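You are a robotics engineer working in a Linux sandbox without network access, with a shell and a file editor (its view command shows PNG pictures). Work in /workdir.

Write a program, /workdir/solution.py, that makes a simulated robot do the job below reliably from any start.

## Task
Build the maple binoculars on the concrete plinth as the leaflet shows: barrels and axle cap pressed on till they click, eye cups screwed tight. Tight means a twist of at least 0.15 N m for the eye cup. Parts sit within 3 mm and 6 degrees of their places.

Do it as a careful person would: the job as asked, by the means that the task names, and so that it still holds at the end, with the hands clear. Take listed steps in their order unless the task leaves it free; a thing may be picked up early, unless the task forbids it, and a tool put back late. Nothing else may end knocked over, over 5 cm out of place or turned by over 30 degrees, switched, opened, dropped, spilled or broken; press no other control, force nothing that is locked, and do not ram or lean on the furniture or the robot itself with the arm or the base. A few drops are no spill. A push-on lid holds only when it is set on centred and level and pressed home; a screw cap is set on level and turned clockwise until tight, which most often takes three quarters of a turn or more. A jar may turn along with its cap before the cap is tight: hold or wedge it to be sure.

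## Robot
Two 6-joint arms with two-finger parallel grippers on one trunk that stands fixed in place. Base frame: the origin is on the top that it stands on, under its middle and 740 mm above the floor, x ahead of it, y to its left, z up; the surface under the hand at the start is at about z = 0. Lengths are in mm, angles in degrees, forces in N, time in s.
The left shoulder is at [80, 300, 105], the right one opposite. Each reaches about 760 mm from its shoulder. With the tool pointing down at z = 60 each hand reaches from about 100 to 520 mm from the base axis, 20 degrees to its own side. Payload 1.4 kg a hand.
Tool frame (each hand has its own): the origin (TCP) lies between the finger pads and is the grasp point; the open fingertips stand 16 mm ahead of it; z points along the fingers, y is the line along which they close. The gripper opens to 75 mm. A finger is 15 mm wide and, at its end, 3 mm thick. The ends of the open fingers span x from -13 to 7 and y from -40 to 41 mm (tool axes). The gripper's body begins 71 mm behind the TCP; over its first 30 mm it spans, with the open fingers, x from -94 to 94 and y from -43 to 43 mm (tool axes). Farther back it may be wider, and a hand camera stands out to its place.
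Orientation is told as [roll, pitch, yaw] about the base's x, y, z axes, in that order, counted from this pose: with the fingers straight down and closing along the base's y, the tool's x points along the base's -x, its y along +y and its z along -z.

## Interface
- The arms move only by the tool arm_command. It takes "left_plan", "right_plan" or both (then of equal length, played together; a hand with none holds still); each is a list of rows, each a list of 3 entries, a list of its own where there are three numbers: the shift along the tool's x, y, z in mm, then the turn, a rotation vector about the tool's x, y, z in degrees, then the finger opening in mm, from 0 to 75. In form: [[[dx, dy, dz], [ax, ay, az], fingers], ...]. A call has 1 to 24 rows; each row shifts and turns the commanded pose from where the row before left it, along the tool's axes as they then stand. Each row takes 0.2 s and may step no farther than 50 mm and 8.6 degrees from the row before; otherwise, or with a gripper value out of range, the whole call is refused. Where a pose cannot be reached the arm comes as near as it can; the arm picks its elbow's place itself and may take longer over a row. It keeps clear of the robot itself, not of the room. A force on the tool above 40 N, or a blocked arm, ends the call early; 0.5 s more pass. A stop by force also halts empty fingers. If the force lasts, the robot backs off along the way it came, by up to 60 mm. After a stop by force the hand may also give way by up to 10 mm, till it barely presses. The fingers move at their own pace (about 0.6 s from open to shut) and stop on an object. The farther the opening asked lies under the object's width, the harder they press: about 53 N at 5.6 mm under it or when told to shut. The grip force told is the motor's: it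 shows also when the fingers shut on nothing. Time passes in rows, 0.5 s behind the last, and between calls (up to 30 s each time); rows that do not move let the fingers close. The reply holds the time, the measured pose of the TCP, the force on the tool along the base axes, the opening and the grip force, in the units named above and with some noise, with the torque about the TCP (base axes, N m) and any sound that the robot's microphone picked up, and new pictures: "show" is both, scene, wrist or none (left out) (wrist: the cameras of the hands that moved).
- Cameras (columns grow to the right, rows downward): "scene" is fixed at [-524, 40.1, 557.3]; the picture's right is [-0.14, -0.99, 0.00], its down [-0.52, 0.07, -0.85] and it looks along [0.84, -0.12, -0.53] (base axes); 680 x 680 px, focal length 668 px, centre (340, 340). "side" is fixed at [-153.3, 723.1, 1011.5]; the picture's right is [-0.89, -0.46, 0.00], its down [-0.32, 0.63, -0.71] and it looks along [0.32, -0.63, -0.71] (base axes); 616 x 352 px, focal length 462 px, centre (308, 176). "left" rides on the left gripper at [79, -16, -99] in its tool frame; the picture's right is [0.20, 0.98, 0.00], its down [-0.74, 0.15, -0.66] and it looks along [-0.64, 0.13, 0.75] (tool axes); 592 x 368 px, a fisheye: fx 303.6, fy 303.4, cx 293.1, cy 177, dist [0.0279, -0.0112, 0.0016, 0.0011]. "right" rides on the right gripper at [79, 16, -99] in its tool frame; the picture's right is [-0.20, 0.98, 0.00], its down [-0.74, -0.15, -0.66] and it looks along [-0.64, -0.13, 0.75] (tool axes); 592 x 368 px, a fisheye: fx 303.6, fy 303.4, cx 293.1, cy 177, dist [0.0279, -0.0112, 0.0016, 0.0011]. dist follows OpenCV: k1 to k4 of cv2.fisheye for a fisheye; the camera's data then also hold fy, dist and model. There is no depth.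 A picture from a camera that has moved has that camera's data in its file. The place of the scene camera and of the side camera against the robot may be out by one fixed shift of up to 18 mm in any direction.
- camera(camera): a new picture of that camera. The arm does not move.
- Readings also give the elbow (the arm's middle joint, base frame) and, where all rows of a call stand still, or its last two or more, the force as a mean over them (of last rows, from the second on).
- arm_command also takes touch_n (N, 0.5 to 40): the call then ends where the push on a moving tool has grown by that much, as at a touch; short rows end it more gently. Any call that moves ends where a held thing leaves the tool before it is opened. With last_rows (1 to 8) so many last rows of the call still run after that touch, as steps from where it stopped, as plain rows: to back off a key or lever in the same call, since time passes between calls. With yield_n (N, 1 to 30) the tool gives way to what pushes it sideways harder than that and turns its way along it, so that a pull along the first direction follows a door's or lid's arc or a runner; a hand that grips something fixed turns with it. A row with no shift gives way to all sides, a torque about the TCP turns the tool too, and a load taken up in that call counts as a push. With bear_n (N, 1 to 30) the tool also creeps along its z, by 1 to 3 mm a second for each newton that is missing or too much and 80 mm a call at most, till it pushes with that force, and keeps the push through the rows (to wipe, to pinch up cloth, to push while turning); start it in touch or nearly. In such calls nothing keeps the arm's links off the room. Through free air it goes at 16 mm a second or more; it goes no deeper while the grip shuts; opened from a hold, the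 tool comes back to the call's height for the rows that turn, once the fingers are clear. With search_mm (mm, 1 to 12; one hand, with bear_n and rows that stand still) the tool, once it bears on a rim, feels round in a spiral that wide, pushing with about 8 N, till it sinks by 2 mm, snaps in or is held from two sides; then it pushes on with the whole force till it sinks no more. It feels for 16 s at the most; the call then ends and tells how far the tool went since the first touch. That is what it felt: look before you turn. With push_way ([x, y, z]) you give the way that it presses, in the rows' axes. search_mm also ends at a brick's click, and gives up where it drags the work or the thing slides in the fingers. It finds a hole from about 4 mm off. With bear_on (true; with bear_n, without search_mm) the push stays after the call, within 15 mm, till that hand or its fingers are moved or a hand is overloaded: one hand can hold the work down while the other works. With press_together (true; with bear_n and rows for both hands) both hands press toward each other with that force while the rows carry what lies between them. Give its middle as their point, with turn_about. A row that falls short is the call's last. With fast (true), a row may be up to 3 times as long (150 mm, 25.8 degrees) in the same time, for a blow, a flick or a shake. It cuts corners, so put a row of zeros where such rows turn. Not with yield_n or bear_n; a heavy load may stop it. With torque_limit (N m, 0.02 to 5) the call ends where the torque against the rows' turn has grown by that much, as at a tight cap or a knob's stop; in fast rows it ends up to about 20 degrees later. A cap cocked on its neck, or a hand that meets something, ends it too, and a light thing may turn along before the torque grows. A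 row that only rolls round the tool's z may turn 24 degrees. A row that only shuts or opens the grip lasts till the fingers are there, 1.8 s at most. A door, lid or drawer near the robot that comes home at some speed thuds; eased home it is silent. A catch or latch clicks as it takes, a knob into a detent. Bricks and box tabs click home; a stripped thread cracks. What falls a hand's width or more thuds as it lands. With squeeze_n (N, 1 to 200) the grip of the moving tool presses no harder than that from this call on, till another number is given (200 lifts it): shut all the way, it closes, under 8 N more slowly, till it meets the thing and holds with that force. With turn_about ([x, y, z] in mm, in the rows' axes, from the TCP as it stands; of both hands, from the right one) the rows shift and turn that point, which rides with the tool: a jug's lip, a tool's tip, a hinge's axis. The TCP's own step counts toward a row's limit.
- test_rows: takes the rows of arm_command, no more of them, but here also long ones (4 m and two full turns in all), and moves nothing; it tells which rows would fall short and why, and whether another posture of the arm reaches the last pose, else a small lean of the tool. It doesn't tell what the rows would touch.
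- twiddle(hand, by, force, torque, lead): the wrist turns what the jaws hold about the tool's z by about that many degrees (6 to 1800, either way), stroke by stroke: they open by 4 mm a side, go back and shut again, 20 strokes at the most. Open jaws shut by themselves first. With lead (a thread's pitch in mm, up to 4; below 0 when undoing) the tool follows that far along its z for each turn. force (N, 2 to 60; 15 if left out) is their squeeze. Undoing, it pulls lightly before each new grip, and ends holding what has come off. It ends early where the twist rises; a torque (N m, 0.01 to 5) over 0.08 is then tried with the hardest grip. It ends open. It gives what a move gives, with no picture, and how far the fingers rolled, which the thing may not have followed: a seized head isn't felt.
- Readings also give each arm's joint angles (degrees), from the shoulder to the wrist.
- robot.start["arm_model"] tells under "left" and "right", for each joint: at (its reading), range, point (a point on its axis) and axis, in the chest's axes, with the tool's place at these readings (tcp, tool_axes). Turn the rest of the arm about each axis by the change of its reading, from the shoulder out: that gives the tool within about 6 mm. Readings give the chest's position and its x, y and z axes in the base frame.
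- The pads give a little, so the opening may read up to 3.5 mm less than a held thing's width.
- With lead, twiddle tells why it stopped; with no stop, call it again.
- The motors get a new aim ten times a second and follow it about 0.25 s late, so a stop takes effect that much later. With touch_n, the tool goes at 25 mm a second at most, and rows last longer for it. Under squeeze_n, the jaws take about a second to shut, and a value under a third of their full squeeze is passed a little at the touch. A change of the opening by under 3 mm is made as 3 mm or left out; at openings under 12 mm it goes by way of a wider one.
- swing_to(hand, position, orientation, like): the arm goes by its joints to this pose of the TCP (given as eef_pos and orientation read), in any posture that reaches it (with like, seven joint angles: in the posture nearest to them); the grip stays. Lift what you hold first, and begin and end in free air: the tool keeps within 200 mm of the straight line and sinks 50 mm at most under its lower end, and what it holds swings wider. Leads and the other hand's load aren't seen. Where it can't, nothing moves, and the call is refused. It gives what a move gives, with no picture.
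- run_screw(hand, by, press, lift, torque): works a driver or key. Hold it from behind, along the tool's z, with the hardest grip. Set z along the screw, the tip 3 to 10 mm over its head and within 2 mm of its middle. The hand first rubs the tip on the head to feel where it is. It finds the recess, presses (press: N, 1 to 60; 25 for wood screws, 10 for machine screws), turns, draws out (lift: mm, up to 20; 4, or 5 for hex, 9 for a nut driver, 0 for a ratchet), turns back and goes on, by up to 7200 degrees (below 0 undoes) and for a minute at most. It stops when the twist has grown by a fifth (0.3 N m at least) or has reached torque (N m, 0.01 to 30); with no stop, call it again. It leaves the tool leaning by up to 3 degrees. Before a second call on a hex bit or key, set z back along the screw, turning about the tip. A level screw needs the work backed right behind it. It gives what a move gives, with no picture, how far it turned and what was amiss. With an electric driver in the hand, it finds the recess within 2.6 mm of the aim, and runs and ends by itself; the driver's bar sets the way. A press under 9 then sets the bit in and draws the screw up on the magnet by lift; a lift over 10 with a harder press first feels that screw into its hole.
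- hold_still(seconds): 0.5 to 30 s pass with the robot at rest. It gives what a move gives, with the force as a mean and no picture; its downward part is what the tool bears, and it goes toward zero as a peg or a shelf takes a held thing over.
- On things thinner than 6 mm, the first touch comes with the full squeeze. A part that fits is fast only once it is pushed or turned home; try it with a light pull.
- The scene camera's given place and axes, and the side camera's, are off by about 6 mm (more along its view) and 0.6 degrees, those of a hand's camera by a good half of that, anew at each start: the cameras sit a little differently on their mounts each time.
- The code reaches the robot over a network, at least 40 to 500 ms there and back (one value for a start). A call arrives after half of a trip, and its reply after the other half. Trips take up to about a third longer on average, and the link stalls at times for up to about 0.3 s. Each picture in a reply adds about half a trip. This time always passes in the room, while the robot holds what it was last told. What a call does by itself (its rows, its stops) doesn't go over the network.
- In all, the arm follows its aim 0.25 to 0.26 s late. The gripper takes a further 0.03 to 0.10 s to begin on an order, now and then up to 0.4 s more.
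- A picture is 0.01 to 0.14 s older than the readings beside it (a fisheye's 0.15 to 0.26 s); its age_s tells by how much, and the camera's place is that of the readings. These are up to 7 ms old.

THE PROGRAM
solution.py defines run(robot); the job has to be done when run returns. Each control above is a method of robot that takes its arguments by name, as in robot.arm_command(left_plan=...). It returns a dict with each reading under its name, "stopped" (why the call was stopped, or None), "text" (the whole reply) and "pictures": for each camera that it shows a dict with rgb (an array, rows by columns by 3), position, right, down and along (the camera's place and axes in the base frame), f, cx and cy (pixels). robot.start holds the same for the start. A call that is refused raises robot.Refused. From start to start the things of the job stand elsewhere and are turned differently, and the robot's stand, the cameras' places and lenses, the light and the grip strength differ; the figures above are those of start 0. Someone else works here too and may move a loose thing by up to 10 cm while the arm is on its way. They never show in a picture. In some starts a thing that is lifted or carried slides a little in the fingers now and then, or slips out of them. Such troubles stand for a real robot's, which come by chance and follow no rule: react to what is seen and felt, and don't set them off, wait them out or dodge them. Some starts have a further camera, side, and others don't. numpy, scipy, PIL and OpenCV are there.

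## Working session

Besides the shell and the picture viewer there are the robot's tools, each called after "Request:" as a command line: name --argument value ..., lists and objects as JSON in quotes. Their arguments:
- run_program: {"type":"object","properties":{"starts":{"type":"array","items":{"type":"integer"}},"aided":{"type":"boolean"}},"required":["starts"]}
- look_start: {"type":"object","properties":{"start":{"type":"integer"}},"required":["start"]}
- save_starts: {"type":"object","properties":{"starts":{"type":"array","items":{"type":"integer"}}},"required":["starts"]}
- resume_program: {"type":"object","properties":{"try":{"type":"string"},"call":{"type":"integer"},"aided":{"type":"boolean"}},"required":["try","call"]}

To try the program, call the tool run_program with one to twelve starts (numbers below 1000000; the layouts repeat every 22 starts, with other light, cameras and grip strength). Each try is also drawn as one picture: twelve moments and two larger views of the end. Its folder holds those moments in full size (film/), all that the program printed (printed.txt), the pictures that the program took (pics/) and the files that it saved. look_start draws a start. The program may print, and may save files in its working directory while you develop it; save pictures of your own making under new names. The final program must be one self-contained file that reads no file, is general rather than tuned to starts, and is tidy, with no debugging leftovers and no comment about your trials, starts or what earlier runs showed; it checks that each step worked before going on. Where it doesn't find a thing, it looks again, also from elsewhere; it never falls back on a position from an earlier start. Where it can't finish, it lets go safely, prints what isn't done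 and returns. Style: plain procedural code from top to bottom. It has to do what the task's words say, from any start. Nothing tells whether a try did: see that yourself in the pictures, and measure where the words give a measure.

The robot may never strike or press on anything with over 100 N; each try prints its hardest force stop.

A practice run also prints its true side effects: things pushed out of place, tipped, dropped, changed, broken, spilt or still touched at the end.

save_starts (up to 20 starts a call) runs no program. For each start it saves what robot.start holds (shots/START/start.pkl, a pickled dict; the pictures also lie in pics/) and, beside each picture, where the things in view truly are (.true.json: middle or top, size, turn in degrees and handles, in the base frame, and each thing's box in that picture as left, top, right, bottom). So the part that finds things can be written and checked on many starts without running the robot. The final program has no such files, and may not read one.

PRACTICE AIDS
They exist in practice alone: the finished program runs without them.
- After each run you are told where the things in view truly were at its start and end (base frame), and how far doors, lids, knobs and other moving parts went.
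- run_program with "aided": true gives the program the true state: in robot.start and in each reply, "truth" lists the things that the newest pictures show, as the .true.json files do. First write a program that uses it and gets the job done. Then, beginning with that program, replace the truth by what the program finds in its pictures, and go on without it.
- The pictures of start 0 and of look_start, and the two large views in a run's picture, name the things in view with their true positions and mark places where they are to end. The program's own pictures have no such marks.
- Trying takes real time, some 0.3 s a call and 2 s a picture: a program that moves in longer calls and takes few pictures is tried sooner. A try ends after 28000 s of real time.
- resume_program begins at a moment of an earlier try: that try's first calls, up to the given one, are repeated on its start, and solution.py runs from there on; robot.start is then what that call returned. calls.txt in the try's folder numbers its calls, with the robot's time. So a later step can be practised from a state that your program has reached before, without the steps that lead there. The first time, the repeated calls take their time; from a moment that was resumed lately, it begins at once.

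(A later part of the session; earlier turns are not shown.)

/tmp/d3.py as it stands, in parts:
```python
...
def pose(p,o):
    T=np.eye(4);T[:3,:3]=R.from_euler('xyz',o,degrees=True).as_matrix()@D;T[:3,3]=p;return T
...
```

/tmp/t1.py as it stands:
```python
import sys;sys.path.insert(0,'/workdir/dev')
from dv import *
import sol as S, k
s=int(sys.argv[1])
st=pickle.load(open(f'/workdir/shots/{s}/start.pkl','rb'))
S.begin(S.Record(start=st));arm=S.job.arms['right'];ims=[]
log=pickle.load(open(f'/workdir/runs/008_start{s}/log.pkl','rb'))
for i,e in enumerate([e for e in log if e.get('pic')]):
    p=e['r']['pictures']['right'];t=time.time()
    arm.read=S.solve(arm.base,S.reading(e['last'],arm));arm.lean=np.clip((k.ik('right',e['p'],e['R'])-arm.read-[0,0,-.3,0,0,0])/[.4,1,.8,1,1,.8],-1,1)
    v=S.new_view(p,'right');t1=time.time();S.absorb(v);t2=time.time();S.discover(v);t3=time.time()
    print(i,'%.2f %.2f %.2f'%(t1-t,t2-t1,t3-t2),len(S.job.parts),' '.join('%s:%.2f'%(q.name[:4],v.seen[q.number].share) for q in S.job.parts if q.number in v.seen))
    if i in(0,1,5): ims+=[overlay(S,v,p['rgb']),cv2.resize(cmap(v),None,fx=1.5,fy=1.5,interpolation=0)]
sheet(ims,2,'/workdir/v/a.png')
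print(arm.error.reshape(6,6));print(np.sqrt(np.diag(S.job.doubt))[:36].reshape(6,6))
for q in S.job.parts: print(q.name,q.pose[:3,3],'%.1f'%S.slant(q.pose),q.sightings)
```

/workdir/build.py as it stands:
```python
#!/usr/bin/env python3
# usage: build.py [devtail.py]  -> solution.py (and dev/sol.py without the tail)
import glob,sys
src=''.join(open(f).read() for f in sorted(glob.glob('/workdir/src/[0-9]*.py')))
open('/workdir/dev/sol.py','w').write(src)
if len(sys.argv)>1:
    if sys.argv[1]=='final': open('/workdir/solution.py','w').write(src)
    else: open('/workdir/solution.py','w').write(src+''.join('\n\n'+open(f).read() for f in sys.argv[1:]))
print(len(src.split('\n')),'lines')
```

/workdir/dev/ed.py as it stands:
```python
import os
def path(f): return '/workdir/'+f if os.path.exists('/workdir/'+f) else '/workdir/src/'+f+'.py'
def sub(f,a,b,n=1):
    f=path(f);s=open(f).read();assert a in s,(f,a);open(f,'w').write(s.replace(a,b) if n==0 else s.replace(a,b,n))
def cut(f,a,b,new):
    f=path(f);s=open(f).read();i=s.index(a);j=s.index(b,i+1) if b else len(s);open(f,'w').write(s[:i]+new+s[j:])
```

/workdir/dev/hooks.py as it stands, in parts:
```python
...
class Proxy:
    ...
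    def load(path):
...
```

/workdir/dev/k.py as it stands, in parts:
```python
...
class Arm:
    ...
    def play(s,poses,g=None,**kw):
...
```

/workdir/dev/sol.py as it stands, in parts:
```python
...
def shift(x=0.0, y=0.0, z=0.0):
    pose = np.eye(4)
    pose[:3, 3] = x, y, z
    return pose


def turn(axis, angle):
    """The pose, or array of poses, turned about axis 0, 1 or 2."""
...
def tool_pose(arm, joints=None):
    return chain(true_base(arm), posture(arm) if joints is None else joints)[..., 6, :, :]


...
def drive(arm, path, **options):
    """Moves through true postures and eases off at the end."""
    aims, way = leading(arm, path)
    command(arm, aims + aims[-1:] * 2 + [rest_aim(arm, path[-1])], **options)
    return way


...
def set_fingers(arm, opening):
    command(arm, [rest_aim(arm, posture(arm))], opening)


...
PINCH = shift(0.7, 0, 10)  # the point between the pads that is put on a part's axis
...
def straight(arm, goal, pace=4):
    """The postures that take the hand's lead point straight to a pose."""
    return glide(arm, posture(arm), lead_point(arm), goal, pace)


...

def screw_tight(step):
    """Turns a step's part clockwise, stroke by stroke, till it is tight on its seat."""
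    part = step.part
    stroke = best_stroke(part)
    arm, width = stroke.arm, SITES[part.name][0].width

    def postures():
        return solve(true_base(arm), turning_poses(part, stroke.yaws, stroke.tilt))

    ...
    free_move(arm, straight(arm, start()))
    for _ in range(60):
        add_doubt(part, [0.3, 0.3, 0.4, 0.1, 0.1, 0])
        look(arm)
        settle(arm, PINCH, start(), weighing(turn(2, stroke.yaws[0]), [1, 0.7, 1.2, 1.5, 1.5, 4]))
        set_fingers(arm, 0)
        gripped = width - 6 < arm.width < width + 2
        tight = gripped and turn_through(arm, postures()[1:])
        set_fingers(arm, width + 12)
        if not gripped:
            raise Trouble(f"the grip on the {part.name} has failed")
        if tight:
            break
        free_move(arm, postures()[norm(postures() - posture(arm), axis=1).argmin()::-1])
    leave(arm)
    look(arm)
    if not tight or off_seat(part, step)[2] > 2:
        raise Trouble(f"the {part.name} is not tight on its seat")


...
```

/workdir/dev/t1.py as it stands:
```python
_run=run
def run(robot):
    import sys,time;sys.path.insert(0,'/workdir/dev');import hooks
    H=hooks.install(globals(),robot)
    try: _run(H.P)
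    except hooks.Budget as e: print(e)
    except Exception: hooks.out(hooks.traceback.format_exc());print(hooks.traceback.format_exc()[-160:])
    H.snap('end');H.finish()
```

View /workdir/runs/032_start1/film.png

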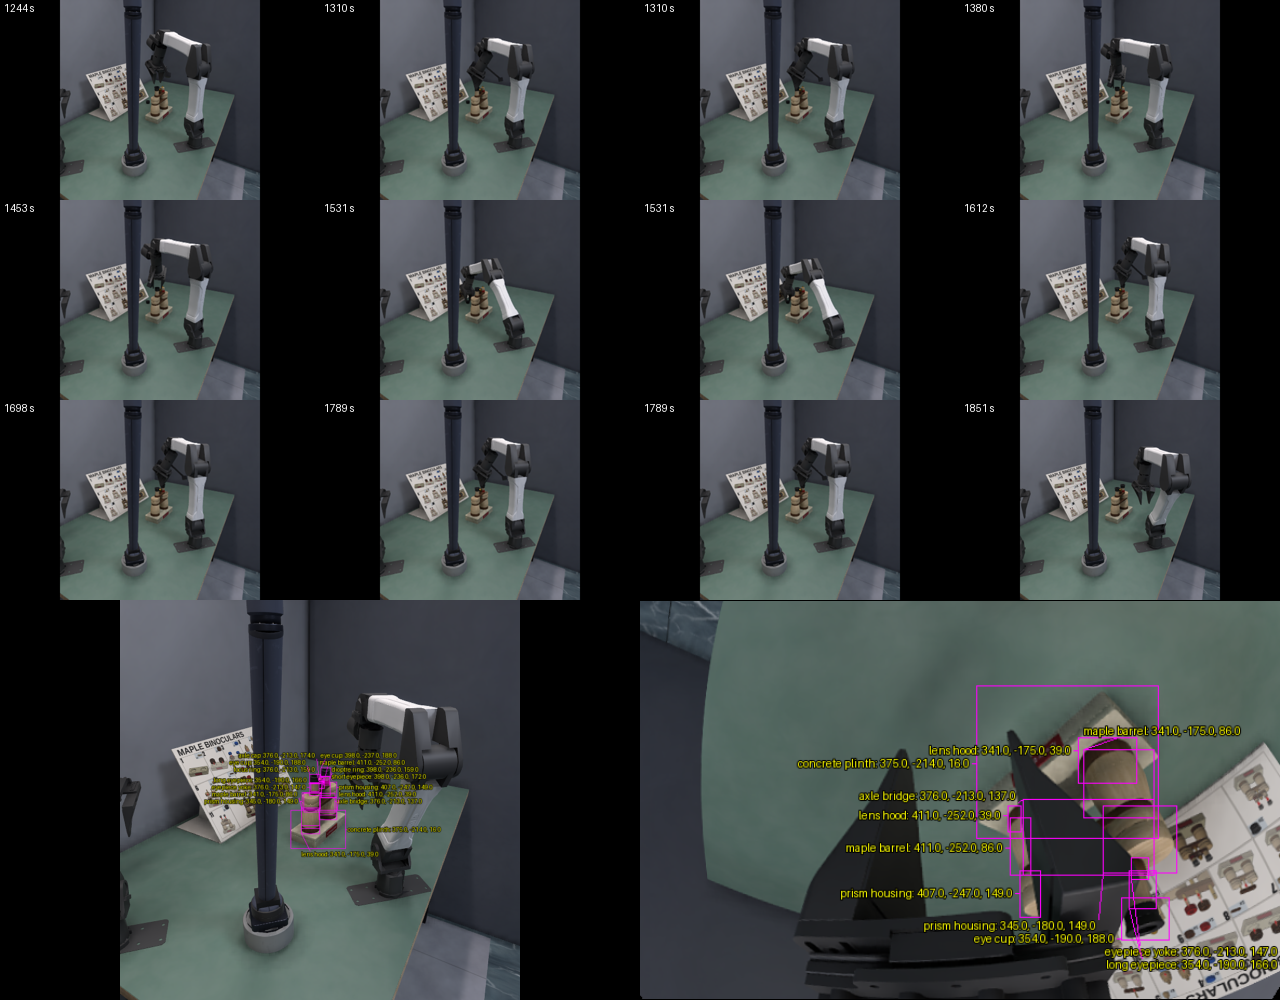

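```bash
cd /workdir; cat > /tmp/d4.py <<'E'
import pickle,glob,sys
for run in sys.argv[1:]:
  last=None
  for f in sorted(glob.glob(f'/workdir/runs/{run}/ov/*.pkl')):
    t=pickle.load(open(f,'rb'))['truth'] or []
    s=' '.join('%s %s %.0f'%(x['name'].split()[-1][:4],[int(c) for c in x['centre'][:2]],x['yaw']) for x in t if x['name'] in('prism housing','concrete plinth','axle bridge','eyepiece yoke'))
    if s!=last: print(run,f[-8:-4],s)
    last=s
E
python3 /tmp/d4.py 031_start1 | cut -c1-200
```

```text
031_start1 0641 plin [375, -214] -47 brid [378, -213] 132 yoke [378, -212] -48 hous [408, -246] -48 hous [347, -179] 133
031_start1 0652 plin [375, -214] -47 brid [377, -213] 132 yoke [378, -213] -48 hous [408, -246] -48 hous [347, -179] 131
031_start1 0659 plin [375, -214] -47 brid [377, -213] 132 yoke [377, -213] -48 hous [408, -246] -48 hous [346, -179] 130
031_start1 0671 plin [375, -214] -47 brid [377, -213] 132 yoke [377, -213] -48 hous [407, -246] -48 hous [346, -179] 130
031_start1 0692 plin [375, -214] -47 brid [376, -213] 132 yoke [376, -213] -47 hous [407, -246] -47 hous [346, -179] 129
031_start1 0702 plin [375, -214] -47 brid [376, -213] 132 yoke [376, -213] -47 hous [407, -246] -47 hous [345, -179] 129
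031_start1 0720 plin [375, -214] -47 brid [376, -213] 132 yoke [376, -213] -47 hous [407, -247] -47 hous [345, -179] 129
031_start1 0731 plin [375, -214] -47 brid [376, -213] 132 yoke [376, -213] -47 hous [407, -246] -47 hous [345, -179] 128
031_start1 0744 plin [375, -214] -47 brid [376, -213] 132 yoke [376, -213] -47 hous [407, -247] -47 hous [345, -179] 128
031_start1 0762 plin [375, -214] -47 brid [375, -213] 132 yoke [375, -213] -47 hous [406, -247] -47 hous [345, -179] 128
031_start1 0779 plin [375, -214] -47 brid [376, -213] 133 yoke [376, -213] -47 hous [407, -247] -46 hous [345, -179] 129
031_start1 0790 plin [375, -214] -47 brid [375, -213] 133 yoke [376, -213] -46 hous [407, -246] -46 hous [345, -179] 129
031_start1 0810 plin [375, -214] -47 brid [376, -213] 133 yoke [377, -213] -46 hous [407, -246] -47 hous [345, -179] 129
031_start1 0817 plin [375, -214] -47 brid [375, -213] 132 yoke [375, -213] -48 hous [406, -247] -47 hous [345, -179] 128
031_start1 0833 plin [375, -214] -47 brid [375, -213] 133 yoke [376, -213] -47 hous [407, -247] -46 hous [345, -179] 129
031_start1 0842 plin [375, -214] -47 brid [376, -213] 133 yoke [377, -213] -46 hous [408, -247] -48 hous [345, -180] 129
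031_start1 0851 plin [375, -214] -47 brid [375, -214] 132 yoke [376, -213] -47 hous [406, -247] -46 hous [345, -179] 128
031_start1 0863 plin [375, -214] -47 brid [375, -213] 133 yoke [376, -213] -46 hous [407, -246] -47 hous [345, -179] 129
031_start1 0873 plin [375, -214] -47 brid [376, -213] 133 yoke [376, -213] -46 hous [407, -247] -48 hous [345, -180] 129
031_start1 0880 plin [375, -214] -47 brid [376, -213] 133 yoke [376, -213] -46 hous [407, -247] -49 hous [345, -179] 129
031_start1 0892 plin [375, -214] -47 brid [376, -213] 133 yoke [376, -213] -47 hous [407, -247] -49 hous [345, -179] 129
031_start1 0899 plin [352, -216] -93 brid [352, -215] 88 yoke [353, -216] -92 hous [350, -261] -94 hous [355, -170] 84
```

```bash
cd /workdir; cat > /tmp/e3.py <<'E'
import sys;sys.path.insert(0,'/workdir/dev')
from ed import *
sub('8_build','''        set_fingers(arm, width + 12)
        if not gripped:''','''        if tight:
            untwist(arm, part)
        set_fingers(arm, width + 12)
        if not gripped:''')
sub('8_build','''def screw_tight(step):''','''def untwist(arm, part):
    """Turns a tight part back a little. That takes no torque: what it sits on returns to the middle of its play."""
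    axis = shift(*part.pose[:3, 3])
    drive(arm, straight(arm, axis @ turn(2, 5) @ inv(axis) @ tool_pose(arm) @ PINCH))


def screw_tight(step):''')
E
python3 /tmp/e3.py; ./build.py dev/t1.py
```

```text
2329 lines
```

Request:
run_program --starts '[22,25,29,30,31,32,33,35,36,37,38,39]' --aided true

```text
start 22: the program ran to its end; ended at 179 s after 89 calls; force stops 0; side effects: none; picture: runs/033_start22/film.png
truly, at the start (base frame, mm): concrete plinth middle [227.0, -72.0, 16.0], turned 133.0 degrees; axle bridge middle [331.0, -27.0, 37.0], turned 118.0 degrees; eyepiece yoke middle [378.0, -261.0, 6.0], turned 28.0 degrees; lens hood middle [64.0, -147.0, 17.0], turned 147.0 degrees; objective lens middle [195.0, 225.0, 8.0], turned -170.0 degrees; prism housing middle [111.0, 93.0, 39.0], turned 2.0 degrees; lens hood middle [280.0, -325.0, 17.0], turned -99.0 degrees; objective lens middle [231.0, -438.0, 8.0], turned 91.0 degrees; prism housing middle [718.0, -339.0, 39.0], turned -155.0 degrees; long eyepiece middle [94.0, -82.0, 13.0], turned 119.0 degrees; short eyepiece middle [495.0, -250.0, 7.0], turned 10.0 degrees; dioptre ring middle [553.0, -333.0, 6.0], turned -95.0 degrees; focus ring middle [233.0, 161.0, 7.0], turned 14.0 degrees; maple barrel middle [181.0, -192.0, 24.0], turned 156.0 degrees; eye cup middle [-13.0, 186.0, 9.0], turned -147.0 degrees; maple barrel middle [703.0, -218.0, 24.0], turned 10.0 degrees
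truly, at the end (base frame, mm): concrete plinth middle [227.0, -72.0, 16.0], turned 133.0 degrees; axle bridge middle [331.0, -27.0, 37.0], turned 118.0 degrees; eyepiece yoke middle [378.0, -261.0, 6.0], turned 28.0 degrees; lens hood middle [64.0, -147.0, 17.0], turned 147.0 degrees; objective lens middle [195.0, 225.0, 8.0], turned -170.0 degrees; prism housing middle [111.0, 93.0, 39.0], turned 2.0 degrees; lens hood middle [280.0, -325.0, 17.0], turned -99.0 degrees; objective lens middle [231.0, -438.0, 8.0], turned 91.0 degrees; prism housing middle [718.0, -339.0, 39.0], turned -155.0 degrees; long eyepiece middle [94.0, -82.0, 13.0], turned 119.0 degrees; short eyepiece middle [495.0, -250.0, 7.0], turned 10.0 degrees; dioptre ring middle [553.0, -333.0, 6.0], turned -95.0 degrees; focus ring middle [233.0, 161.0, 7.0], turned 14.0 degrees; maple barrel middle [181.0, -192.0, 24.0], turned 156.0 degrees; eye cup middle [-13.0, 186.0, 9.0], turned -147.0 degrees; maple barrel middle [703.0, -218.0, 24.0], turned 10.0 degrees
86 Stopping: not found: long eyepiece.
89 Not done: all steps.
calls 89 looks 35 real 167 cpu 15 []

start 25: the program ran to its end; ended at 1538 s after 905 calls; force stops 0; side effects: none; picture: runs/033_start25/film.png
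truly, at the start (base frame, mm): concrete plinth middle [358.0, -205.0, 16.0], turned 122.0 degrees; axle bridge middle [426.0, -83.0, 37.0], turned 161.0 degrees; eyepiece yoke middle [623.0, -346.0, 6.0], turned 51.0 degrees; lens hood middle [271.0, -36.0, 17.0], turned -114.0 degrees; objective lens middle [123.0, 66.0, 8.0], turned -177.0 degrees; prism housing middle [176.0, -117.0, 39.0], turned -170.0 degrees; lens hood middle [222.0, -290.0, 17.0], turned -151.0 degrees; objective lens middle [404.0, -378.0, 8.0], turned 74.0 degrees; prism housing middle [725.0, -298.0, 39.0], turned 38.0 degrees; long eyepiece middle [231.0, 83.0, 13.0], turned 25.0 degrees; short eyepiece middle [600.0, -249.0, 7.0], turned -68.0 degrees; dioptre ring middle [509.0, -286.0, 6.0], turned 28.0 degrees; focus ring middle [160.0, 195.0, 7.0], turned 38.0 degrees; maple barrel middle [349.0, 139.0, 24.0], turned -145.0 degrees; eye cup middle [354.0, 15.0, 9.0], turned 113.0 degrees; maple barrel middle [512.0, -517.0, 24.0], turned -168.0 degrees
truly, at the end (base frame, mm): concrete plinth middle [358.0, -205.0, 16.0], turned 122.0 degrees; axle bridge middle [359.0, -205.0, 137.0], turned 123.0 degrees; eyepiece yoke middle [358.0, -205.0, 148.0], turned -56.0 degrees; lens hood middle [387.0, -249.0, 39.0], turned -135.0 degrees; objective lens middle [331.0, -161.0, 56.0], turned 123.0 degrees; prism housing middle [335.0, -166.0, 149.0], turned 118.0 degrees; lens hood middle [331.0, -161.0, 39.0], turned -72.0 degrees; objective lens middle [387.0, -249.0, 56.0], turned 97.0 degrees; prism housing middle [383.0, -244.0, 149.0], turned -60.0 degrees; long eyepiece middle [376.0, -232.0, 166.0], turned -103.0 degrees; short eyepiece middle [341.0, -179.0, 172.0],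 turned -85.0 degrees; dioptre ring middle [342.0, -179.0, 159.0], turned -39.0 degrees; focus ring middle [359.0, -205.0, 160.0], turned -91.0 degrees; maple barrel middle [386.0, -249.0, 86.0], turned -107.0 degrees; eye cup middle [376.0, -232.0, 188.0], turned -102.0 degrees; maple barrel middle [331.0, -161.0, 86.0], turned -76.0 degrees
905 The binoculars are built.
calls 905 looks 242 real 2457 cpu 46 []

start 29: the program ran to its end; ended at 1604 s after 1052 calls; force stops 0; side effects: none; picture: runs/033_start29/film.png
truly, at the start (base frame, mm): concrete plinth middle [386.0, 168.0, 16.0], turned -8.0 degrees; axle bridge middle [456.0, 317.0, 37.0], turned -75.0 degrees; eyepiece yoke middle [344.0, -215.0, 6.0], turned -41.0 degrees; lens hood middle [295.0, 302.0, 17.0], turned -5.0 degrees; objective lens middle [190.0, 169.0, 8.0], turned 170.0 degrees; prism housing middle [298.0, 396.0, 39.0], turned -138.0 degrees; lens hood middle [114.0, -23.0, 17.0], turned -105.0 degrees; objective lens middle [119.0, 88.0, 8.0], turned -139.0 degrees; prism housing middle [442.0, -42.0, 39.0], turned 51.0 degrees; long eyepiece middle [602.0, 504.0, 13.0], turned -57.0 degrees; short eyepiece middle [438.0, -258.0, 7.0], turned 5.0 degrees; dioptre ring middle [455.0, 73.0, 6.0], turned 4.0 degrees; focus ring middle [491.0, 492.0, 7.0], turned 109.0 degrees; maple barrel middle [386.0, 557.0, 24.0], turned -131.0 degrees; eye cup middle [408.0, 449.0, 9.0], turned 151.0 degrees; maple barrel middle [306.0, -79.0, 24.0], turned -162.0 degrees
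truly, at the end (base frame, mm): concrete plinth middle [386.0, 168.0, 16.0], turned -8.0 degrees; axle bridge middle [386.0, 169.0, 137.0], turned -8.0 degrees; eyepiece yoke middle [387.0, 169.0, 148.0], turned 173.0 degrees; lens hood middle [335.0, 176.0, 39.0], turned 6.0 degrees; objective lens middle [438.0, 162.0, 56.0], turned -119.0 degrees; prism housing middle [341.0, 175.0, 149.0], turned 172.0 degrees; lens hood middle [438.0, 162.0, 39.0], turned -74.0 degrees; objective lens middle [335.0, 175.0, 56.0], turned -127.0 degrees; prism housing middle [432.0, 163.0, 149.0], turned -8.0 degrees; long eyepiece middle [356.0, 173.0, 166.0], turned -43.0 degrees; short eyepiece middle [135.0, 5.0, 11.0], turned -120.0 degrees; dioptre ring middle [418.0, 166.0, 159.0], turned -41.0 degrees; focus ring middle [387.0, 169.0, 160.0], turned 61.0 degrees; maple barrel middle [438.0, 162.0, 86.0], turned 72.0 degrees; eye cup middle [408.0, 449.0, 9.0], turned 151.0 degrees; maple barrel middle [335.0, 176.0, 86.0], turned 60.0 degrees
657 Trying again: the hand does not get round the long eyepiece.
942 Trying again: the short eyepiece does not go on.
970 Trying again: the hand does not get round the short eyepiece.
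986 Trying again: the hand does not get round the short eyepiece.
1002 Trying again: the hand does not get round the short eyepiece.
1018 Trying again: the hand does not get round the short eyepiece.
1034 Trying again: the hand does not get round the short eyepiece.
1050 Trying again: the hand does not get round the short eyepiece.
1050 Stopping: too many tries have failed.
1052 Not done: short eyepiece, eye cup, eye cup.
calls 1052 looks 310 real 2004 cpu 54 ['#605 stopped in row 4 (right hand): the arm was blocked; the commanded']

start 30: the program ran to its end; ended at 790 s after 587 calls; force stops 0; side effects: bn housing1 is still touched; picture: runs/033_start30/film.png
truly, at the start (base frame, mm): concrete plinth middle [338.0, -200.0, 16.0], turned -107.0 degrees; axle bridge middle [478.0, -258.0, 37.0], turned -89.0 degrees; eyepiece yoke middle [508.0, -525.0, 6.0], turned 140.0 degrees; lens hood middle [453.0, 84.0, 17.0], turned -95.0 degrees; objective lens middle [264.0, -18.0, 8.0], turned 65.0 degrees; prism housing middle [579.0, 75.0, 39.0], turned 61.0 degrees; lens hood middle [320.0, -406.0, 17.0], turned 44.0 degrees; objective lens middle [113.0, -579.0, 8.0], turned 149.0 degrees; prism housing middle [408.0, -555.0, 39.0], turned 154.0 degrees; long eyepiece middle [379.0, 198.0, 13.0], turned 105.0 degrees; short eyepiece middle [314.0, -497.0, 7.0], turned -103.0 degrees; dioptre ring middle [201.0, -264.0, 6.0], turned 131.0 degrees; focus ring middle [456.0, 243.0, 7.0], turned -129.0 degrees; maple barrel middle [416.0, -36.0, 24.0], turned -88.0 degrees; eye cup middle [220.0, -125.0, 9.0], turned 61.0 degrees; maple barrel middle [193.0, -453.0, 24.0], turned 145.0 degrees
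truly, at the end (base frame, mm): concrete plinth middle [338.0, -200.0, 16.0], turned -107.0 degrees; axle bridge middle [338.0, -200.0, 137.0], turned -108.0 degrees; eyepiece yoke middle [508.0, -525.0, 6.0], turned 140.0 degrees; lens hood middle [322.0, -250.0, 39.0], turned -158.0 degrees; objective lens middle [322.0, -250.0, 56.0], turned -2.0 degrees; prism housing middle [579.0, 75.0, 39.0], turned 61.0 degrees; lens hood middle [353.0, -150.0, 39.0], turned 96.0 degrees; objective lens middle [353.0, -150.0, 56.0], turned -118.0 degrees; prism housing middle [352.0, -158.0, 239.0], turned -111.0 degrees; long eyepiece middle [379.0, 198.0, 13.0], turned 105.0 degrees; short eyepiece middle [314.0, -497.0, 7.0], turned -103.0 degrees; dioptre ring middle [201.0, -264.0, 6.0], turned 131.0 degrees; focus ring middle [456.0, 243.0, 7.0], turned -129.0 degrees; maple barrel middle [353.0, -150.0, 86.0], turned -73.0 degrees; eye cup middle [220.0, -125.0, 9.0], turned 61.0 degrees; maple barrel middle [322.0, -250.0, 86.0], turned -116.0 degrees
585 Trying again: the prism housing does not go on.
587 eturn shift(x, y, form.lying[1]) @ turn(2, yaw) @ turn(1, form.lying[0])
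                       ~~~~~~~~~~^^^
TypeError: 'NoneType' object is not subscriptable

calls 587 looks 184 real 888 cpu 33 []

start 31: the program ran to its end; ended at 2793 s after 1892 calls; force stops 0; side effects: none; picture: runs/033_start31/film.png
truly, at the start (base frame, mm): concrete plinth middle [298.0, -125.0, 16.0], turned -88.0 degrees; axle bridge middle [416.0, -18.0, 37.0], turned 83.0 degrees; eyepiece yoke middle [416.0, -178.0, 6.0], turned -88.0 degrees; lens hood middle [131.0, -14.0, 17.0], turned 30.0 degrees; objective lens middle [283.0, 53.0, 8.0], turned -167.0 degrees; prism housing middle [436.0, 231.0, 39.0], turned 166.0 degrees; lens hood middle [138.0, -139.0, 17.0], turned -56.0 degrees; objective lens middle [186.0, -282.0, 8.0], turned -150.0 degrees; prism housing middle [267.0, -284.0, 39.0], turned 95.0 degrees; short eyepiece middle [460.0, -460.0, 7.0], turned 70.0 degrees; dioptre ring middle [498.0, -352.0, 6.0], turned -89.0 degrees; focus ring middle [459.0, 114.0, 7.0], turned -157.0 degrees; maple barrel middle [342.0, 319.0, 24.0], turned -69.0 degrees; eye cup middle [252.0, 120.0, 9.0], turned -127.0 degrees; maple barrel middle [380.0, -340.0, 24.0], turned -153.0 degrees; eye cup middle [291.0, -360.0, 9.0], turned -157.0 degrees
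truly, at the end (base frame, mm): concrete plinth middle [301.0, -124.0, 16.0], turned -88.0 degrees; axle bridge middle [302.0, -124.0, 137.0], turned 92.0 degrees; eyepiece yoke middle [303.0, -123.0, 148.0], turned -87.0 degrees; lens hood middle [300.0, -72.0, 39.0], turned 46.0 degrees; objective lens middle [300.0, -72.0, 56.0], turned -173.0 degrees; prism housing middle [301.0, -78.0, 149.0], turned 90.0 degrees; lens hood middle [303.0, -176.0, 39.0], turned -75.0 degrees; objective lens middle [303.0, -176.0, 56.0], turned 109.0 degrees; prism housing middle [303.0, -169.0, 149.0], turned -92.0 degrees; long eyepiece middle [301.0, -92.0, 166.0], turned 56.0 degrees; short eyepiece middle [304.0, -155.0, 172.0], turned 148.0 degrees; dioptre ring middle [304.0, -155.0, 159.0], turned -9.0 degrees; focus ring middle [302.0, -124.0, 160.0], turned -124.0 degrees; maple barrel middle [303.0, -176.0, 86.0], turned 178.0 degrees; eye cup middle [303.0, -155.0, 188.0], turned 0.0 degrees; maple barrel middle [300.0, -72.0, 86.0], turned -67.0 degrees
179 Trying again: the right arm was stopped on its way.
180 Trying again: it found no way there; nothing moved.
197 Trying again: the hand does not get round the lens.
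853 Trying again: the barrel does not go on.
880 Trying again: the hand does not get round the barrel.
1892 The binoculars are built.
calls 1892 looks 460 real 4048 cpu 75 ['#180 refused it found no way there; nothing moved']

start 32: the program ran to its end; ended at 1584 s after 808 calls; force stops 0; side effects: none; picture: runs/033_start32/film.png
truly, at the start (base frame, mm): concrete plinth middle [317.0, -218.0, 16.0], turned -94.0 degrees; axle bridge middle [412.0, -80.0, 37.0], turned -90.0 degrees; eyepiece yoke middle [470.0, -4.0, 6.0], turned -97.0 degrees; lens hood middle [231.0, -50.0, 17.0], turned 51.0 degrees; objective lens middle [319.0, 267.0, 8.0], turned 32.0 degrees; prism housing middle [100.0, -48.0, 39.0], turned -85.0 degrees; lens hood middle [342.0, -586.0, 17.0], turned -65.0 degrees; objective lens middle [223.0, -397.0, 8.0], turned -90.0 degrees; prism housing middle [407.0, -371.0, 39.0], turned -65.0 degrees; long eyepiece middle [164.0, -134.0, 13.0], turned 57.0 degrees; short eyepiece middle [481.0, -297.0, 7.0], turned -162.0 degrees; dioptre ring middle [271.0, -460.0, 6.0], turned -38.0 degrees; focus ring middle [494.0, 94.0, 7.0], turned -106.0 degrees; maple barrel middle [455.0, -225.0, 24.0], turned -99.0 degrees; eye cup middle [260.0, 63.0, 9.0], turned -176.0 degrees; maple barrel middle [170.0, -256.0, 24.0], turned 54.0 degrees
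truly, at the end (base frame, mm): concrete plinth middle [317.0, -218.0, 16.0], turned -94.0 degrees; axle bridge middle [317.0, -219.0, 137.0], turned -93.0 degrees; eyepiece yoke middle [318.0, -219.0, 147.0], turned -92.0 degrees; lens hood middle [320.0, -167.0, 39.0], turned 19.0 degrees; objective lens middle [321.0, -167.0, 56.0], turned -99.0 degrees; prism housing middle [314.0, -265.0, 149.0], turned -97.0 degrees; lens hood middle [314.0, -271.0, 39.0], turned -18.0 degrees; objective lens middle [314.0, -270.0, 56.0], turned -5.0 degrees; prism housing middle [320.0, -173.0, 149.0], turned 84.0 degrees; long eyepiece middle [319.0, -187.0, 166.0], turned -10.0 degrees; short eyepiece middle [317.0, -251.0, 172.0], turned -132.0 degrees; dioptre ring middle [317.0, -251.0, 159.0], turned -8.0 degrees; focus ring middle [317.0, -219.0, 159.0], turned -95.0 degrees; maple barrel middle [320.0, -167.0, 86.0], turned -112.0 degrees; eye cup middle [319.0, -187.0, 188.0], turned -11.0 degrees; maple barrel middle [314.0, -271.0, 86.0], turned -128.0 degrees
808 The binoculars are built.
calls 808 looks 220 real 2270 cpu 42 []

start 33: the program ran to its end; ended at 1330 s after 1043 calls; force stops 1, the hardest at 40 N; side effects: none; picture: runs/033_start33/film.png
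truly, at the start (base frame, mm): concrete plinth middle [363.0, -217.0, 16.0], turned -43.0 degrees; axle bridge middle [360.0, -16.0, 37.0], turned -63.0 degrees; eyepiece yoke middle [447.0, -142.0, 6.0], turned 104.0 degrees; lens hood middle [282.0, -407.0, 17.0], turned -143.0 degrees; objective lens middle [269.0, -76.0, 8.0], turned -94.0 degrees; prism housing middle [300.0, 262.0, 39.0], turned -99.0 degrees; lens hood middle [501.0, -314.0, 17.0], turned -54.0 degrees; objective lens middle [385.0, -395.0, 8.0], turned 39.0 degrees; prism housing middle [574.0, -200.0, 39.0], turned -80.0 degrees; long eyepiece middle [256.0, -330.0, 13.0], turned 41.0 degrees; short eyepiece middle [626.0, -313.0, 7.0], turned -152.0 degrees; dioptre ring middle [496.0, -439.0, 6.0], turned -112.0 degrees; focus ring middle [106.0, -20.0, 7.0], turned 106.0 degrees; maple barrel middle [86.0, 111.0, 24.0], turned 80.0 degrees; eye cup middle [144.0, -88.0, 9.0], turned -77.0 degrees; maple barrel middle [602.0, -413.0, 24.0], turned -43.0 degrees
truly, at the end (base frame, mm): concrete plinth middle [364.0, -216.0, 16.0], turned -43.0 degrees; axle bridge middle [360.0, -16.0, 37.0], turned -63.0 degrees; eyepiece yoke middle [447.0, -142.0, 6.0], turned 104.0 degrees; lens hood middle [402.0, -252.0, 39.0], turned -166.0 degrees; objective lens middle [402.0, -252.0, 56.0], turned -157.0 degrees; prism housing middle [276.0, 143.0, 39.0], turned 175.0 degrees; lens hood middle [318.0, -542.0, 17.0], turned -85.0 degrees; objective lens middle [318.0, -542.0, 34.0], turned 10.0 degrees; prism housing middle [574.0, -200.0, 39.0], turned -80.0 degrees; long eyepiece middle [256.0, -330.0, 13.0], turned 41.0 degrees; short eyepiece middle [626.0, -313.0, 7.0], turned -152.0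 degrees; dioptre ring middle [496.0, -439.0, 6.0], turned -112.0 degrees; focus ring middle [106.0, -20.0, 7.0], turned 106.0 degrees; maple barrel middle [222.0, 26.0, 38.0], turned 19.0 degrees; eye cup middle [144.0, -88.0, 9.0], turned -77.0 degrees; maple barrel middle [318.0, -542.0, 64.0], turned -155.0 degrees
773 Trying again: the barrel does not go on.
786 Trying again: the barrel is not where it was.
837 Trying again: not found: barrel.
888 Trying again: not found: barrel.
939 Trying again: not found: barrel.
990 Trying again: not found: barrel.
1041 Trying again: not found: barrel.
1041 Stopping: too many tries have failed.
1043 Not done: barrel, barrel, bridge, prism housing, prism housing, yoke, focus ring, dioptre ring, axle cap, long eyepiece, short eyepiece, eye cup, eye cup.
calls 1043 looks 340 real 1675 cpu 86 ['#320 stopped in row 4 (right hand): the force on the tool passed its l']

start 35: the program ran to its end; ended at 1124 s after 790 calls; force stops 1, the hardest at 40 N; side effects: none; picture: runs/033_start35/film.png
truly, at the start (base frame, mm): concrete plinth middle [319.0, -222.0, 16.0], turned 85.0 degrees; axle bridge middle [252.0, -25.0, 37.0], turned 55.0 degrees; eyepiece yoke middle [473.0, -159.0, 6.0], turned 121.0 degrees; lens hood middle [111.0, -41.0, 17.0], turned -137.0 degrees; objective lens middle [369.0, -24.0, 8.0], turned 58.0 degrees; prism housing middle [168.0, 86.0, 39.0], turned -157.0 degrees; lens hood middle [375.0, -382.0, 17.0], turned -112.0 degrees; objective lens middle [562.0, -295.0, 8.0], turned -54.0 degrees; prism housing middle [661.0, -258.0, 39.0], turned 160.0 degrees; long eyepiece middle [495.0, -91.0, 13.0], turned 160.0 degrees; short eyepiece middle [584.0, -180.0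, 7.0], turned 13.0 degrees; dioptre ring middle [475.0, -405.0, 6.0], turned 139.0 degrees; focus ring middle [312.0, 96.0, 7.0], turned -22.0 degrees; maple barrel middle [226.0, 168.0, 24.0], turned 168.0 degrees; eye cup middle [79.0, 131.0, 9.0], turned 179.0 degrees; maple barrel middle [458.0, -337.0, 38.0], turned -48.0 degrees
truly, at the end (base frame, mm): concrete plinth middle [319.0, -222.0, 16.0], turned 85.0 degrees; axle bridge middle [252.0, -25.0, 37.0], turned 55.0 degrees; eyepiece yoke middle [473.0, -159.0, 6.0], turned 121.0 degrees; lens hood middle [343.0, -564.0, 17.0], turned 61.0 degrees; objective lens middle [314.0, -274.0, 56.0], turned 22.0 degrees; prism housing middle [168.0, 86.0, 39.0], turned -157.0 degrees; lens hood middle [314.0, -274.0, 39.0], turned -108.0 degrees; objective lens middle [344.0, -564.0, 34.0], turned -101.0 degrees; prism housing middle [661.0, -258.0, 39.0], turned 160.0 degrees; long eyepiece middle [495.0, -91.0, 13.0], turned 160.0 degrees; short eyepiece middle [584.0, -180.0, 7.0], turned 13.0 degrees; dioptre ring middle [475.0, -405.0, 6.0], turned 139.0 degrees; focus ring middle [312.0, 96.0, 7.0], turned -22.0 degrees; maple barrel middle [314.0, -274.0, 86.0], turned -101.0 degrees; eye cup middle [79.0, 131.0, 9.0], turned 179.0 degrees; maple barrel middle [343.0, -564.0, 64.0], turned -108.0 degrees
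520 Trying again: the barrel does not go on.
533 Trying again: the barrel is not where it was.
584 Trying again: not found: barrel.
635 Trying again: not found: barrel.
686 Trying again: not found: barrel.
737 Trying again: not found: barrel.
788 Trying again: not found: barrel.
788 Stopping: too many tries have failed.
790 Not done: barrel, bridge, prism housing, prism housing, yoke, focus ring, dioptre ring, axle cap, long eyepiece, short eyepiece, eye cup, eye cup.
calls 790 looks 267 real 1409 cpu 77 ['#300 stopped in row 4 (right hand): the force on the tool passed its l']

start 36: the program ran to its end; ended at 179 s after 85 calls; force stops 0; side effects: none; picture: runs/033_start36/film.png
truly, at the start (base frame, mm): concrete plinth middle [375.0, -205.0, 16.0], turned -40.0 degrees; axle bridge middle [286.0, -43.0, 37.0], turned 34.0 degrees; eyepiece yoke middle [479.0, -287.0, 6.0], turned 43.0 degrees; lens hood middle [195.0, -345.0, 17.0], turned -146.0 degrees; objective lens middle [395.0, 177.0, 8.0], turned 159.0 degrees; prism housing middle [483.0, -118.0, 39.0], turned -22.0 degrees; lens hood middle [361.0, -388.0, 17.0], turned -141.0 degrees; objective lens middle [219.0, -247.0, 8.0], turned 78.0 degrees; prism housing middle [605.0, -565.0, 39.0], turned 60.0 degrees; long eyepiece middle [182.0, -5.0, 13.0], turned -6.0 degrees; short eyepiece middle [672.0, -374.0, 7.0], turned -108.0 degrees; dioptre ring middle [473.0, -444.0, 6.0], turned -81.0 degrees; focus ring middle [120.0, 96.0, 7.0], turned -12.0 degrees; maple barrel middle [125.0, -61.0, 24.0], turned 107.0 degrees; eye cup middle [228.0, 98.0, 9.0], turned -178.0 degrees; maple barrel middle [559.0, -323.0, 38.0], turned -21.0 degrees
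truly, at the end (base frame, mm): concrete plinth middle [375.0, -205.0, 16.0], turned -40.0 degrees; axle bridge middle [286.0, -43.0, 37.0], turned 34.0 degrees; eyepiece yoke middle [479.0, -287.0, 6.0], turned 43.0 degrees; lens hood middle [195.0, -345.0, 17.0], turned -146.0 degrees; objective lens middle [395.0, 177.0, 8.0], turned 159.0 degrees; prism housing middle [483.0, -118.0, 39.0], turned -22.0 degrees; lens hood middle [361.0, -388.0, 17.0], turned -141.0 degrees; objective lens middle [219.0, -247.0, 8.0], turned 78.0 degrees; prism housing middle [605.0, -565.0, 39.0], turned 60.0 degrees; long eyepiece middle [182.0, -5.0, 13.0], turned -6.0 degrees; short eyepiece middle [672.0, -374.0, 7.0], turned -108.0 degrees; dioptre ring middle [473.0, -444.0, 6.0], turned -81.0 degrees; focus ring middle [120.0, 96.0, 7.0], turned -12.0 degrees; maple barrel middle [125.0, -61.0, 24.0], turned 107.0 degrees; eye cup middle [228.0, 98.0, 9.0], turned -178.0 degrees; maple barrel middle [559.0, -323.0, 38.0], turned -21.0 degrees
83 Stopping: not found: lens hood.
85 Not done: all steps.
calls 85 looks 35 real 185 cpu 14 []

start 37: the program ran to its end; ended at 1772 s after 1106 calls; force stops 0; side effects: none; picture: runs/033_start37/film.png
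truly, at the start (base frame, mm): concrete plinth middle [265.0, -117.0, 16.0], turned -44.0 degrees; axle bridge middle [277.0, 23.0, 37.0], turned -45.0 degrees; eyepiece yoke middle [428.0, -248.0, 6.0], turned -146.0 degrees; lens hood middle [218.0, -294.0, 17.0], turned -111.0 degrees; objective lens middle [119.0, 178.0, 8.0], turned 84.0 degrees; prism housing middle [75.0, -112.0, 39.0], turned -22.0 degrees; lens hood middle [153.0, -234.0, 17.0], turned -43.0 degrees; objective lens middle [436.0, -385.0, 8.0], turned -101.0 degrees; prism housing middle [610.0, -278.0, 39.0], turned -95.0 degrees; long eyepiece middle [344.0, 46.0, 13.0], turned 22.0 degrees; short eyepiece middle [280.0, -343.0, 7.0], turned -152.0 degrees; dioptre ring middle [355.0, -82.0, 6.0], turned -18.0 degrees; focus ring middle [382.0, 1.0, 7.0], turned 105.0 degrees; maple barrel middle [183.0, 106.0, 24.0], turned -80.0 degrees; eye cup middle [163.0, -9.0, 9.0], turned 123.0 degrees; maple barrel middle [431.0, -524.0, 24.0], turned -115.0 degrees
truly, at the end (base frame, mm): concrete plinth middle [265.0, -117.0, 16.0], turned -44.0 degrees; axle bridge middle [265.0, -117.0, 137.0], turned 136.0 degrees; eyepiece yoke middle [265.0, -117.0, 147.0], turned 137.0 degrees; lens hood middle [228.0, -81.0, 39.0], turned 25.0 degrees; objective lens middle [302.0, -153.0, 56.0], turned 178.0 degrees; prism housing middle [232.0, -85.0, 149.0], turned 133.0 degrees; lens hood middle [302.0, -154.0, 39.0], turned -89.0 degrees; objective lens middle [228.0, -81.0, 56.0], turned -24.0 degrees; prism housing middle [297.0, -149.0, 149.0], turned -48.0 degrees; long eyepiece middle [242.0, -95.0, 166.0], turned -20.0 degrees; short eyepiece middle [288.0, -139.0, 172.0], turned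 146.0 degrees; dioptre ring middle [288.0, -139.0, 159.0], turned 52.0 degrees; focus ring middle [265.0, -117.0, 159.0], turned 55.0 degrees; maple barrel middle [228.0, -81.0, 86.0], turned -53.0 degrees; eye cup middle [288.0, -139.0, 188.0], turned -167.0 degrees; maple barrel middle [302.0, -154.0, 86.0], turned -131.0 degrees
173 Trying again: the right arm was stopped on its way.
178 Trying again: the right arm was stopped on its way.
1106 The binoculars are built.
calls 1106 looks 302 real 2677 cpu 53 []

start 38: the program ran to its end; ended at 263 s after 101 calls; force stops 0; side effects: none; picture: runs/033_start38/film.png
truly, at the start (base frame, mm): concrete plinth middle [218.0, -153.0, 16.0], turned -23.0 degrees; axle bridge middle [436.0, -30.0, 37.0], turned 73.0 degrees; eyepiece yoke middle [401.0, -355.0, 6.0], turned -173.0 degrees; lens hood middle [261.0, -286.0, 17.0], turned 151.0 degrees; objective lens middle [316.0, -26.0, 8.0], turned -34.0 degrees; prism housing middle [381.0, 248.0, 39.0], turned -178.0 degrees; lens hood middle [418.0, -452.0, 17.0], turned -123.0 degrees; objective lens middle [218.0, -373.0, 8.0], turned 121.0 degrees; prism housing middle [97.0, -520.0, 39.0], turned -82.0 degrees; long eyepiece middle [383.0, 178.0, 13.0], turned 77.0 degrees; short eyepiece middle [226.0, -458.0, 7.0], turned -47.0 degrees; dioptre ring middle [424.0, -549.0, 6.0], turned 153.0 degrees; focus ring middle [185.0, 173.0, 7.0], turned 69.0 degrees; maple barrel middle [135.0, -12.0, 24.0], turned -57.0 degrees; eye cup middle [481.0, 148.0, 9.0], turned -178.0 degrees; maple barrel middle [395.0, -192.0, 24.0], turned 64.0 degrees
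truly, at the end (base frame, mm): concrete plinth middle [218.0, -153.0, 16.0], turned -23.0 degrees; axle bridge middle [436.0, -30.0, 37.0], turned 73.0 degrees; eyepiece yoke middle [401.0, -355.0, 6.0], turned -173.0 degrees; lens hood middle [261.0, -286.0, 17.0], turned 151.0 degrees; objective lens middle [316.0, -26.0, 8.0], turned -34.0 degrees; prism housing middle [381.0, 248.0, 39.0], turned -178.0 degrees; lens hood middle [418.0, -452.0, 17.0], turned -123.0 degrees; objective lens middle [218.0, -373.0, 8.0], turned 121.0 degrees; prism housing middle [97.0, -520.0, 39.0], turned -82.0 degrees; long eyepiece middle [383.0, 178.0, 13.0], turned 77.0 degrees; short eyepiece middle [226.0, -458.0, 7.0], turned -47.0 degrees; dioptre ring middle [424.0, -549.0, 6.0], turned 153.0 degrees; focus ring middle [185.0, 173.0, 7.0], turned 69.0 degrees; maple barrel middle [135.0, -12.0, 24.0], turned -57.0 degrees; eye cup middle [481.0, 148.0, 9.0], turned -178.0 degrees; maple barrel middle [395.0, -192.0, 24.0], turned 64.0 degrees
99 Stopping: not found: bridge, prism housing, dioptre ring, axle cap, short eyepiece, eye cup.
101 Not done: all steps.
calls 101 looks 35 real 253 cpu 13 []

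start 39: the program ran to its end; ended at 1636 s after 846 calls; force stops 0; side effects: none; picture: runs/033_start39/film.png
truly, at the start (base frame, mm): concrete plinth middle [388.0, -239.0, 16.0], turned -48.0 degrees; axle bridge middle [302.0, -26.0, 37.0], turned -35.0 degrees; eyepiece yoke middle [630.0, -294.0, 6.0], turned -42.0 degrees; lens hood middle [426.0, -86.0, 17.0], turned -132.0 degrees; objective lens middle [160.0, -195.0, 8.0], turned -121.0 degrees; prism housing middle [225.0, -101.0, 39.0], turned 116.0 degrees; lens hood middle [270.0, -401.0, 17.0], turned 61.0 degrees; objective lens middle [283.0, -308.0, 8.0], turned -49.0 degrees; prism housing middle [431.0, -508.0, 39.0], turned -124.0 degrees; long eyepiece middle [225.0, -224.0, 13.0], turned 94.0 degrees; short eyepiece middle [370.0, -444.0, 7.0], turned -156.0 degrees; dioptre ring middle [598.0, -399.0, 6.0], turned -142.0 degrees; focus ring middle [163.0, -11.0, 7.0], turned 84.0 degrees; maple barrel middle [225.0, 148.0, 24.0], turned -158.0 degrees; eye cup middle [54.0, -116.0, 9.0], turned 74.0 degrees; maple barrel middle [504.0, -165.0, 24.0], turned -3.0 degrees
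truly, at the end (base frame, mm): concrete plinth middle [388.0, -239.0, 16.0], turned -48.0 degrees; axle bridge middle [389.0, -238.0, 137.0], turned -47.0 degrees; eyepiece yoke middle [389.0, -238.0, 147.0], turned -46.0 degrees; lens hood middle [354.0, -200.0, 39.0], turned -140.0 degrees; objective lens middle [423.0, -277.0, 56.0], turned -89.0 degrees; prism housing middle [419.0, -272.0, 149.0], turned -51.0 degrees; lens hood middle [424.0, -277.0, 39.0], turned 131.0 degrees; objective lens middle [354.0, -200.0, 56.0], turned -116.0 degrees; prism housing middle [358.0, -205.0, 149.0], turned 129.0 degrees; long eyepiece middle [367.0, -215.0, 166.0], turned 106.0 degrees; short eyepiece middle [411.0, -261.0, 172.0], turned 168.0 degrees; dioptre ring middle [411.0, -261.0, 159.0], turned -146.0 degrees; focus ring middle [388.0, -239.0, 159.0], turned -61.0 degrees; maple barrel middle [354.0, -200.0, 86.0], turned -88.0 degrees; eye cup middle [367.0, -215.0, 188.0], turned 123.0 degrees; maple barrel middle [424.0, -277.0, 86.0], turned -177.0 degrees
846 The binoculars are built.
calls 846 looks 233 real 2369 cpu 44 []
```

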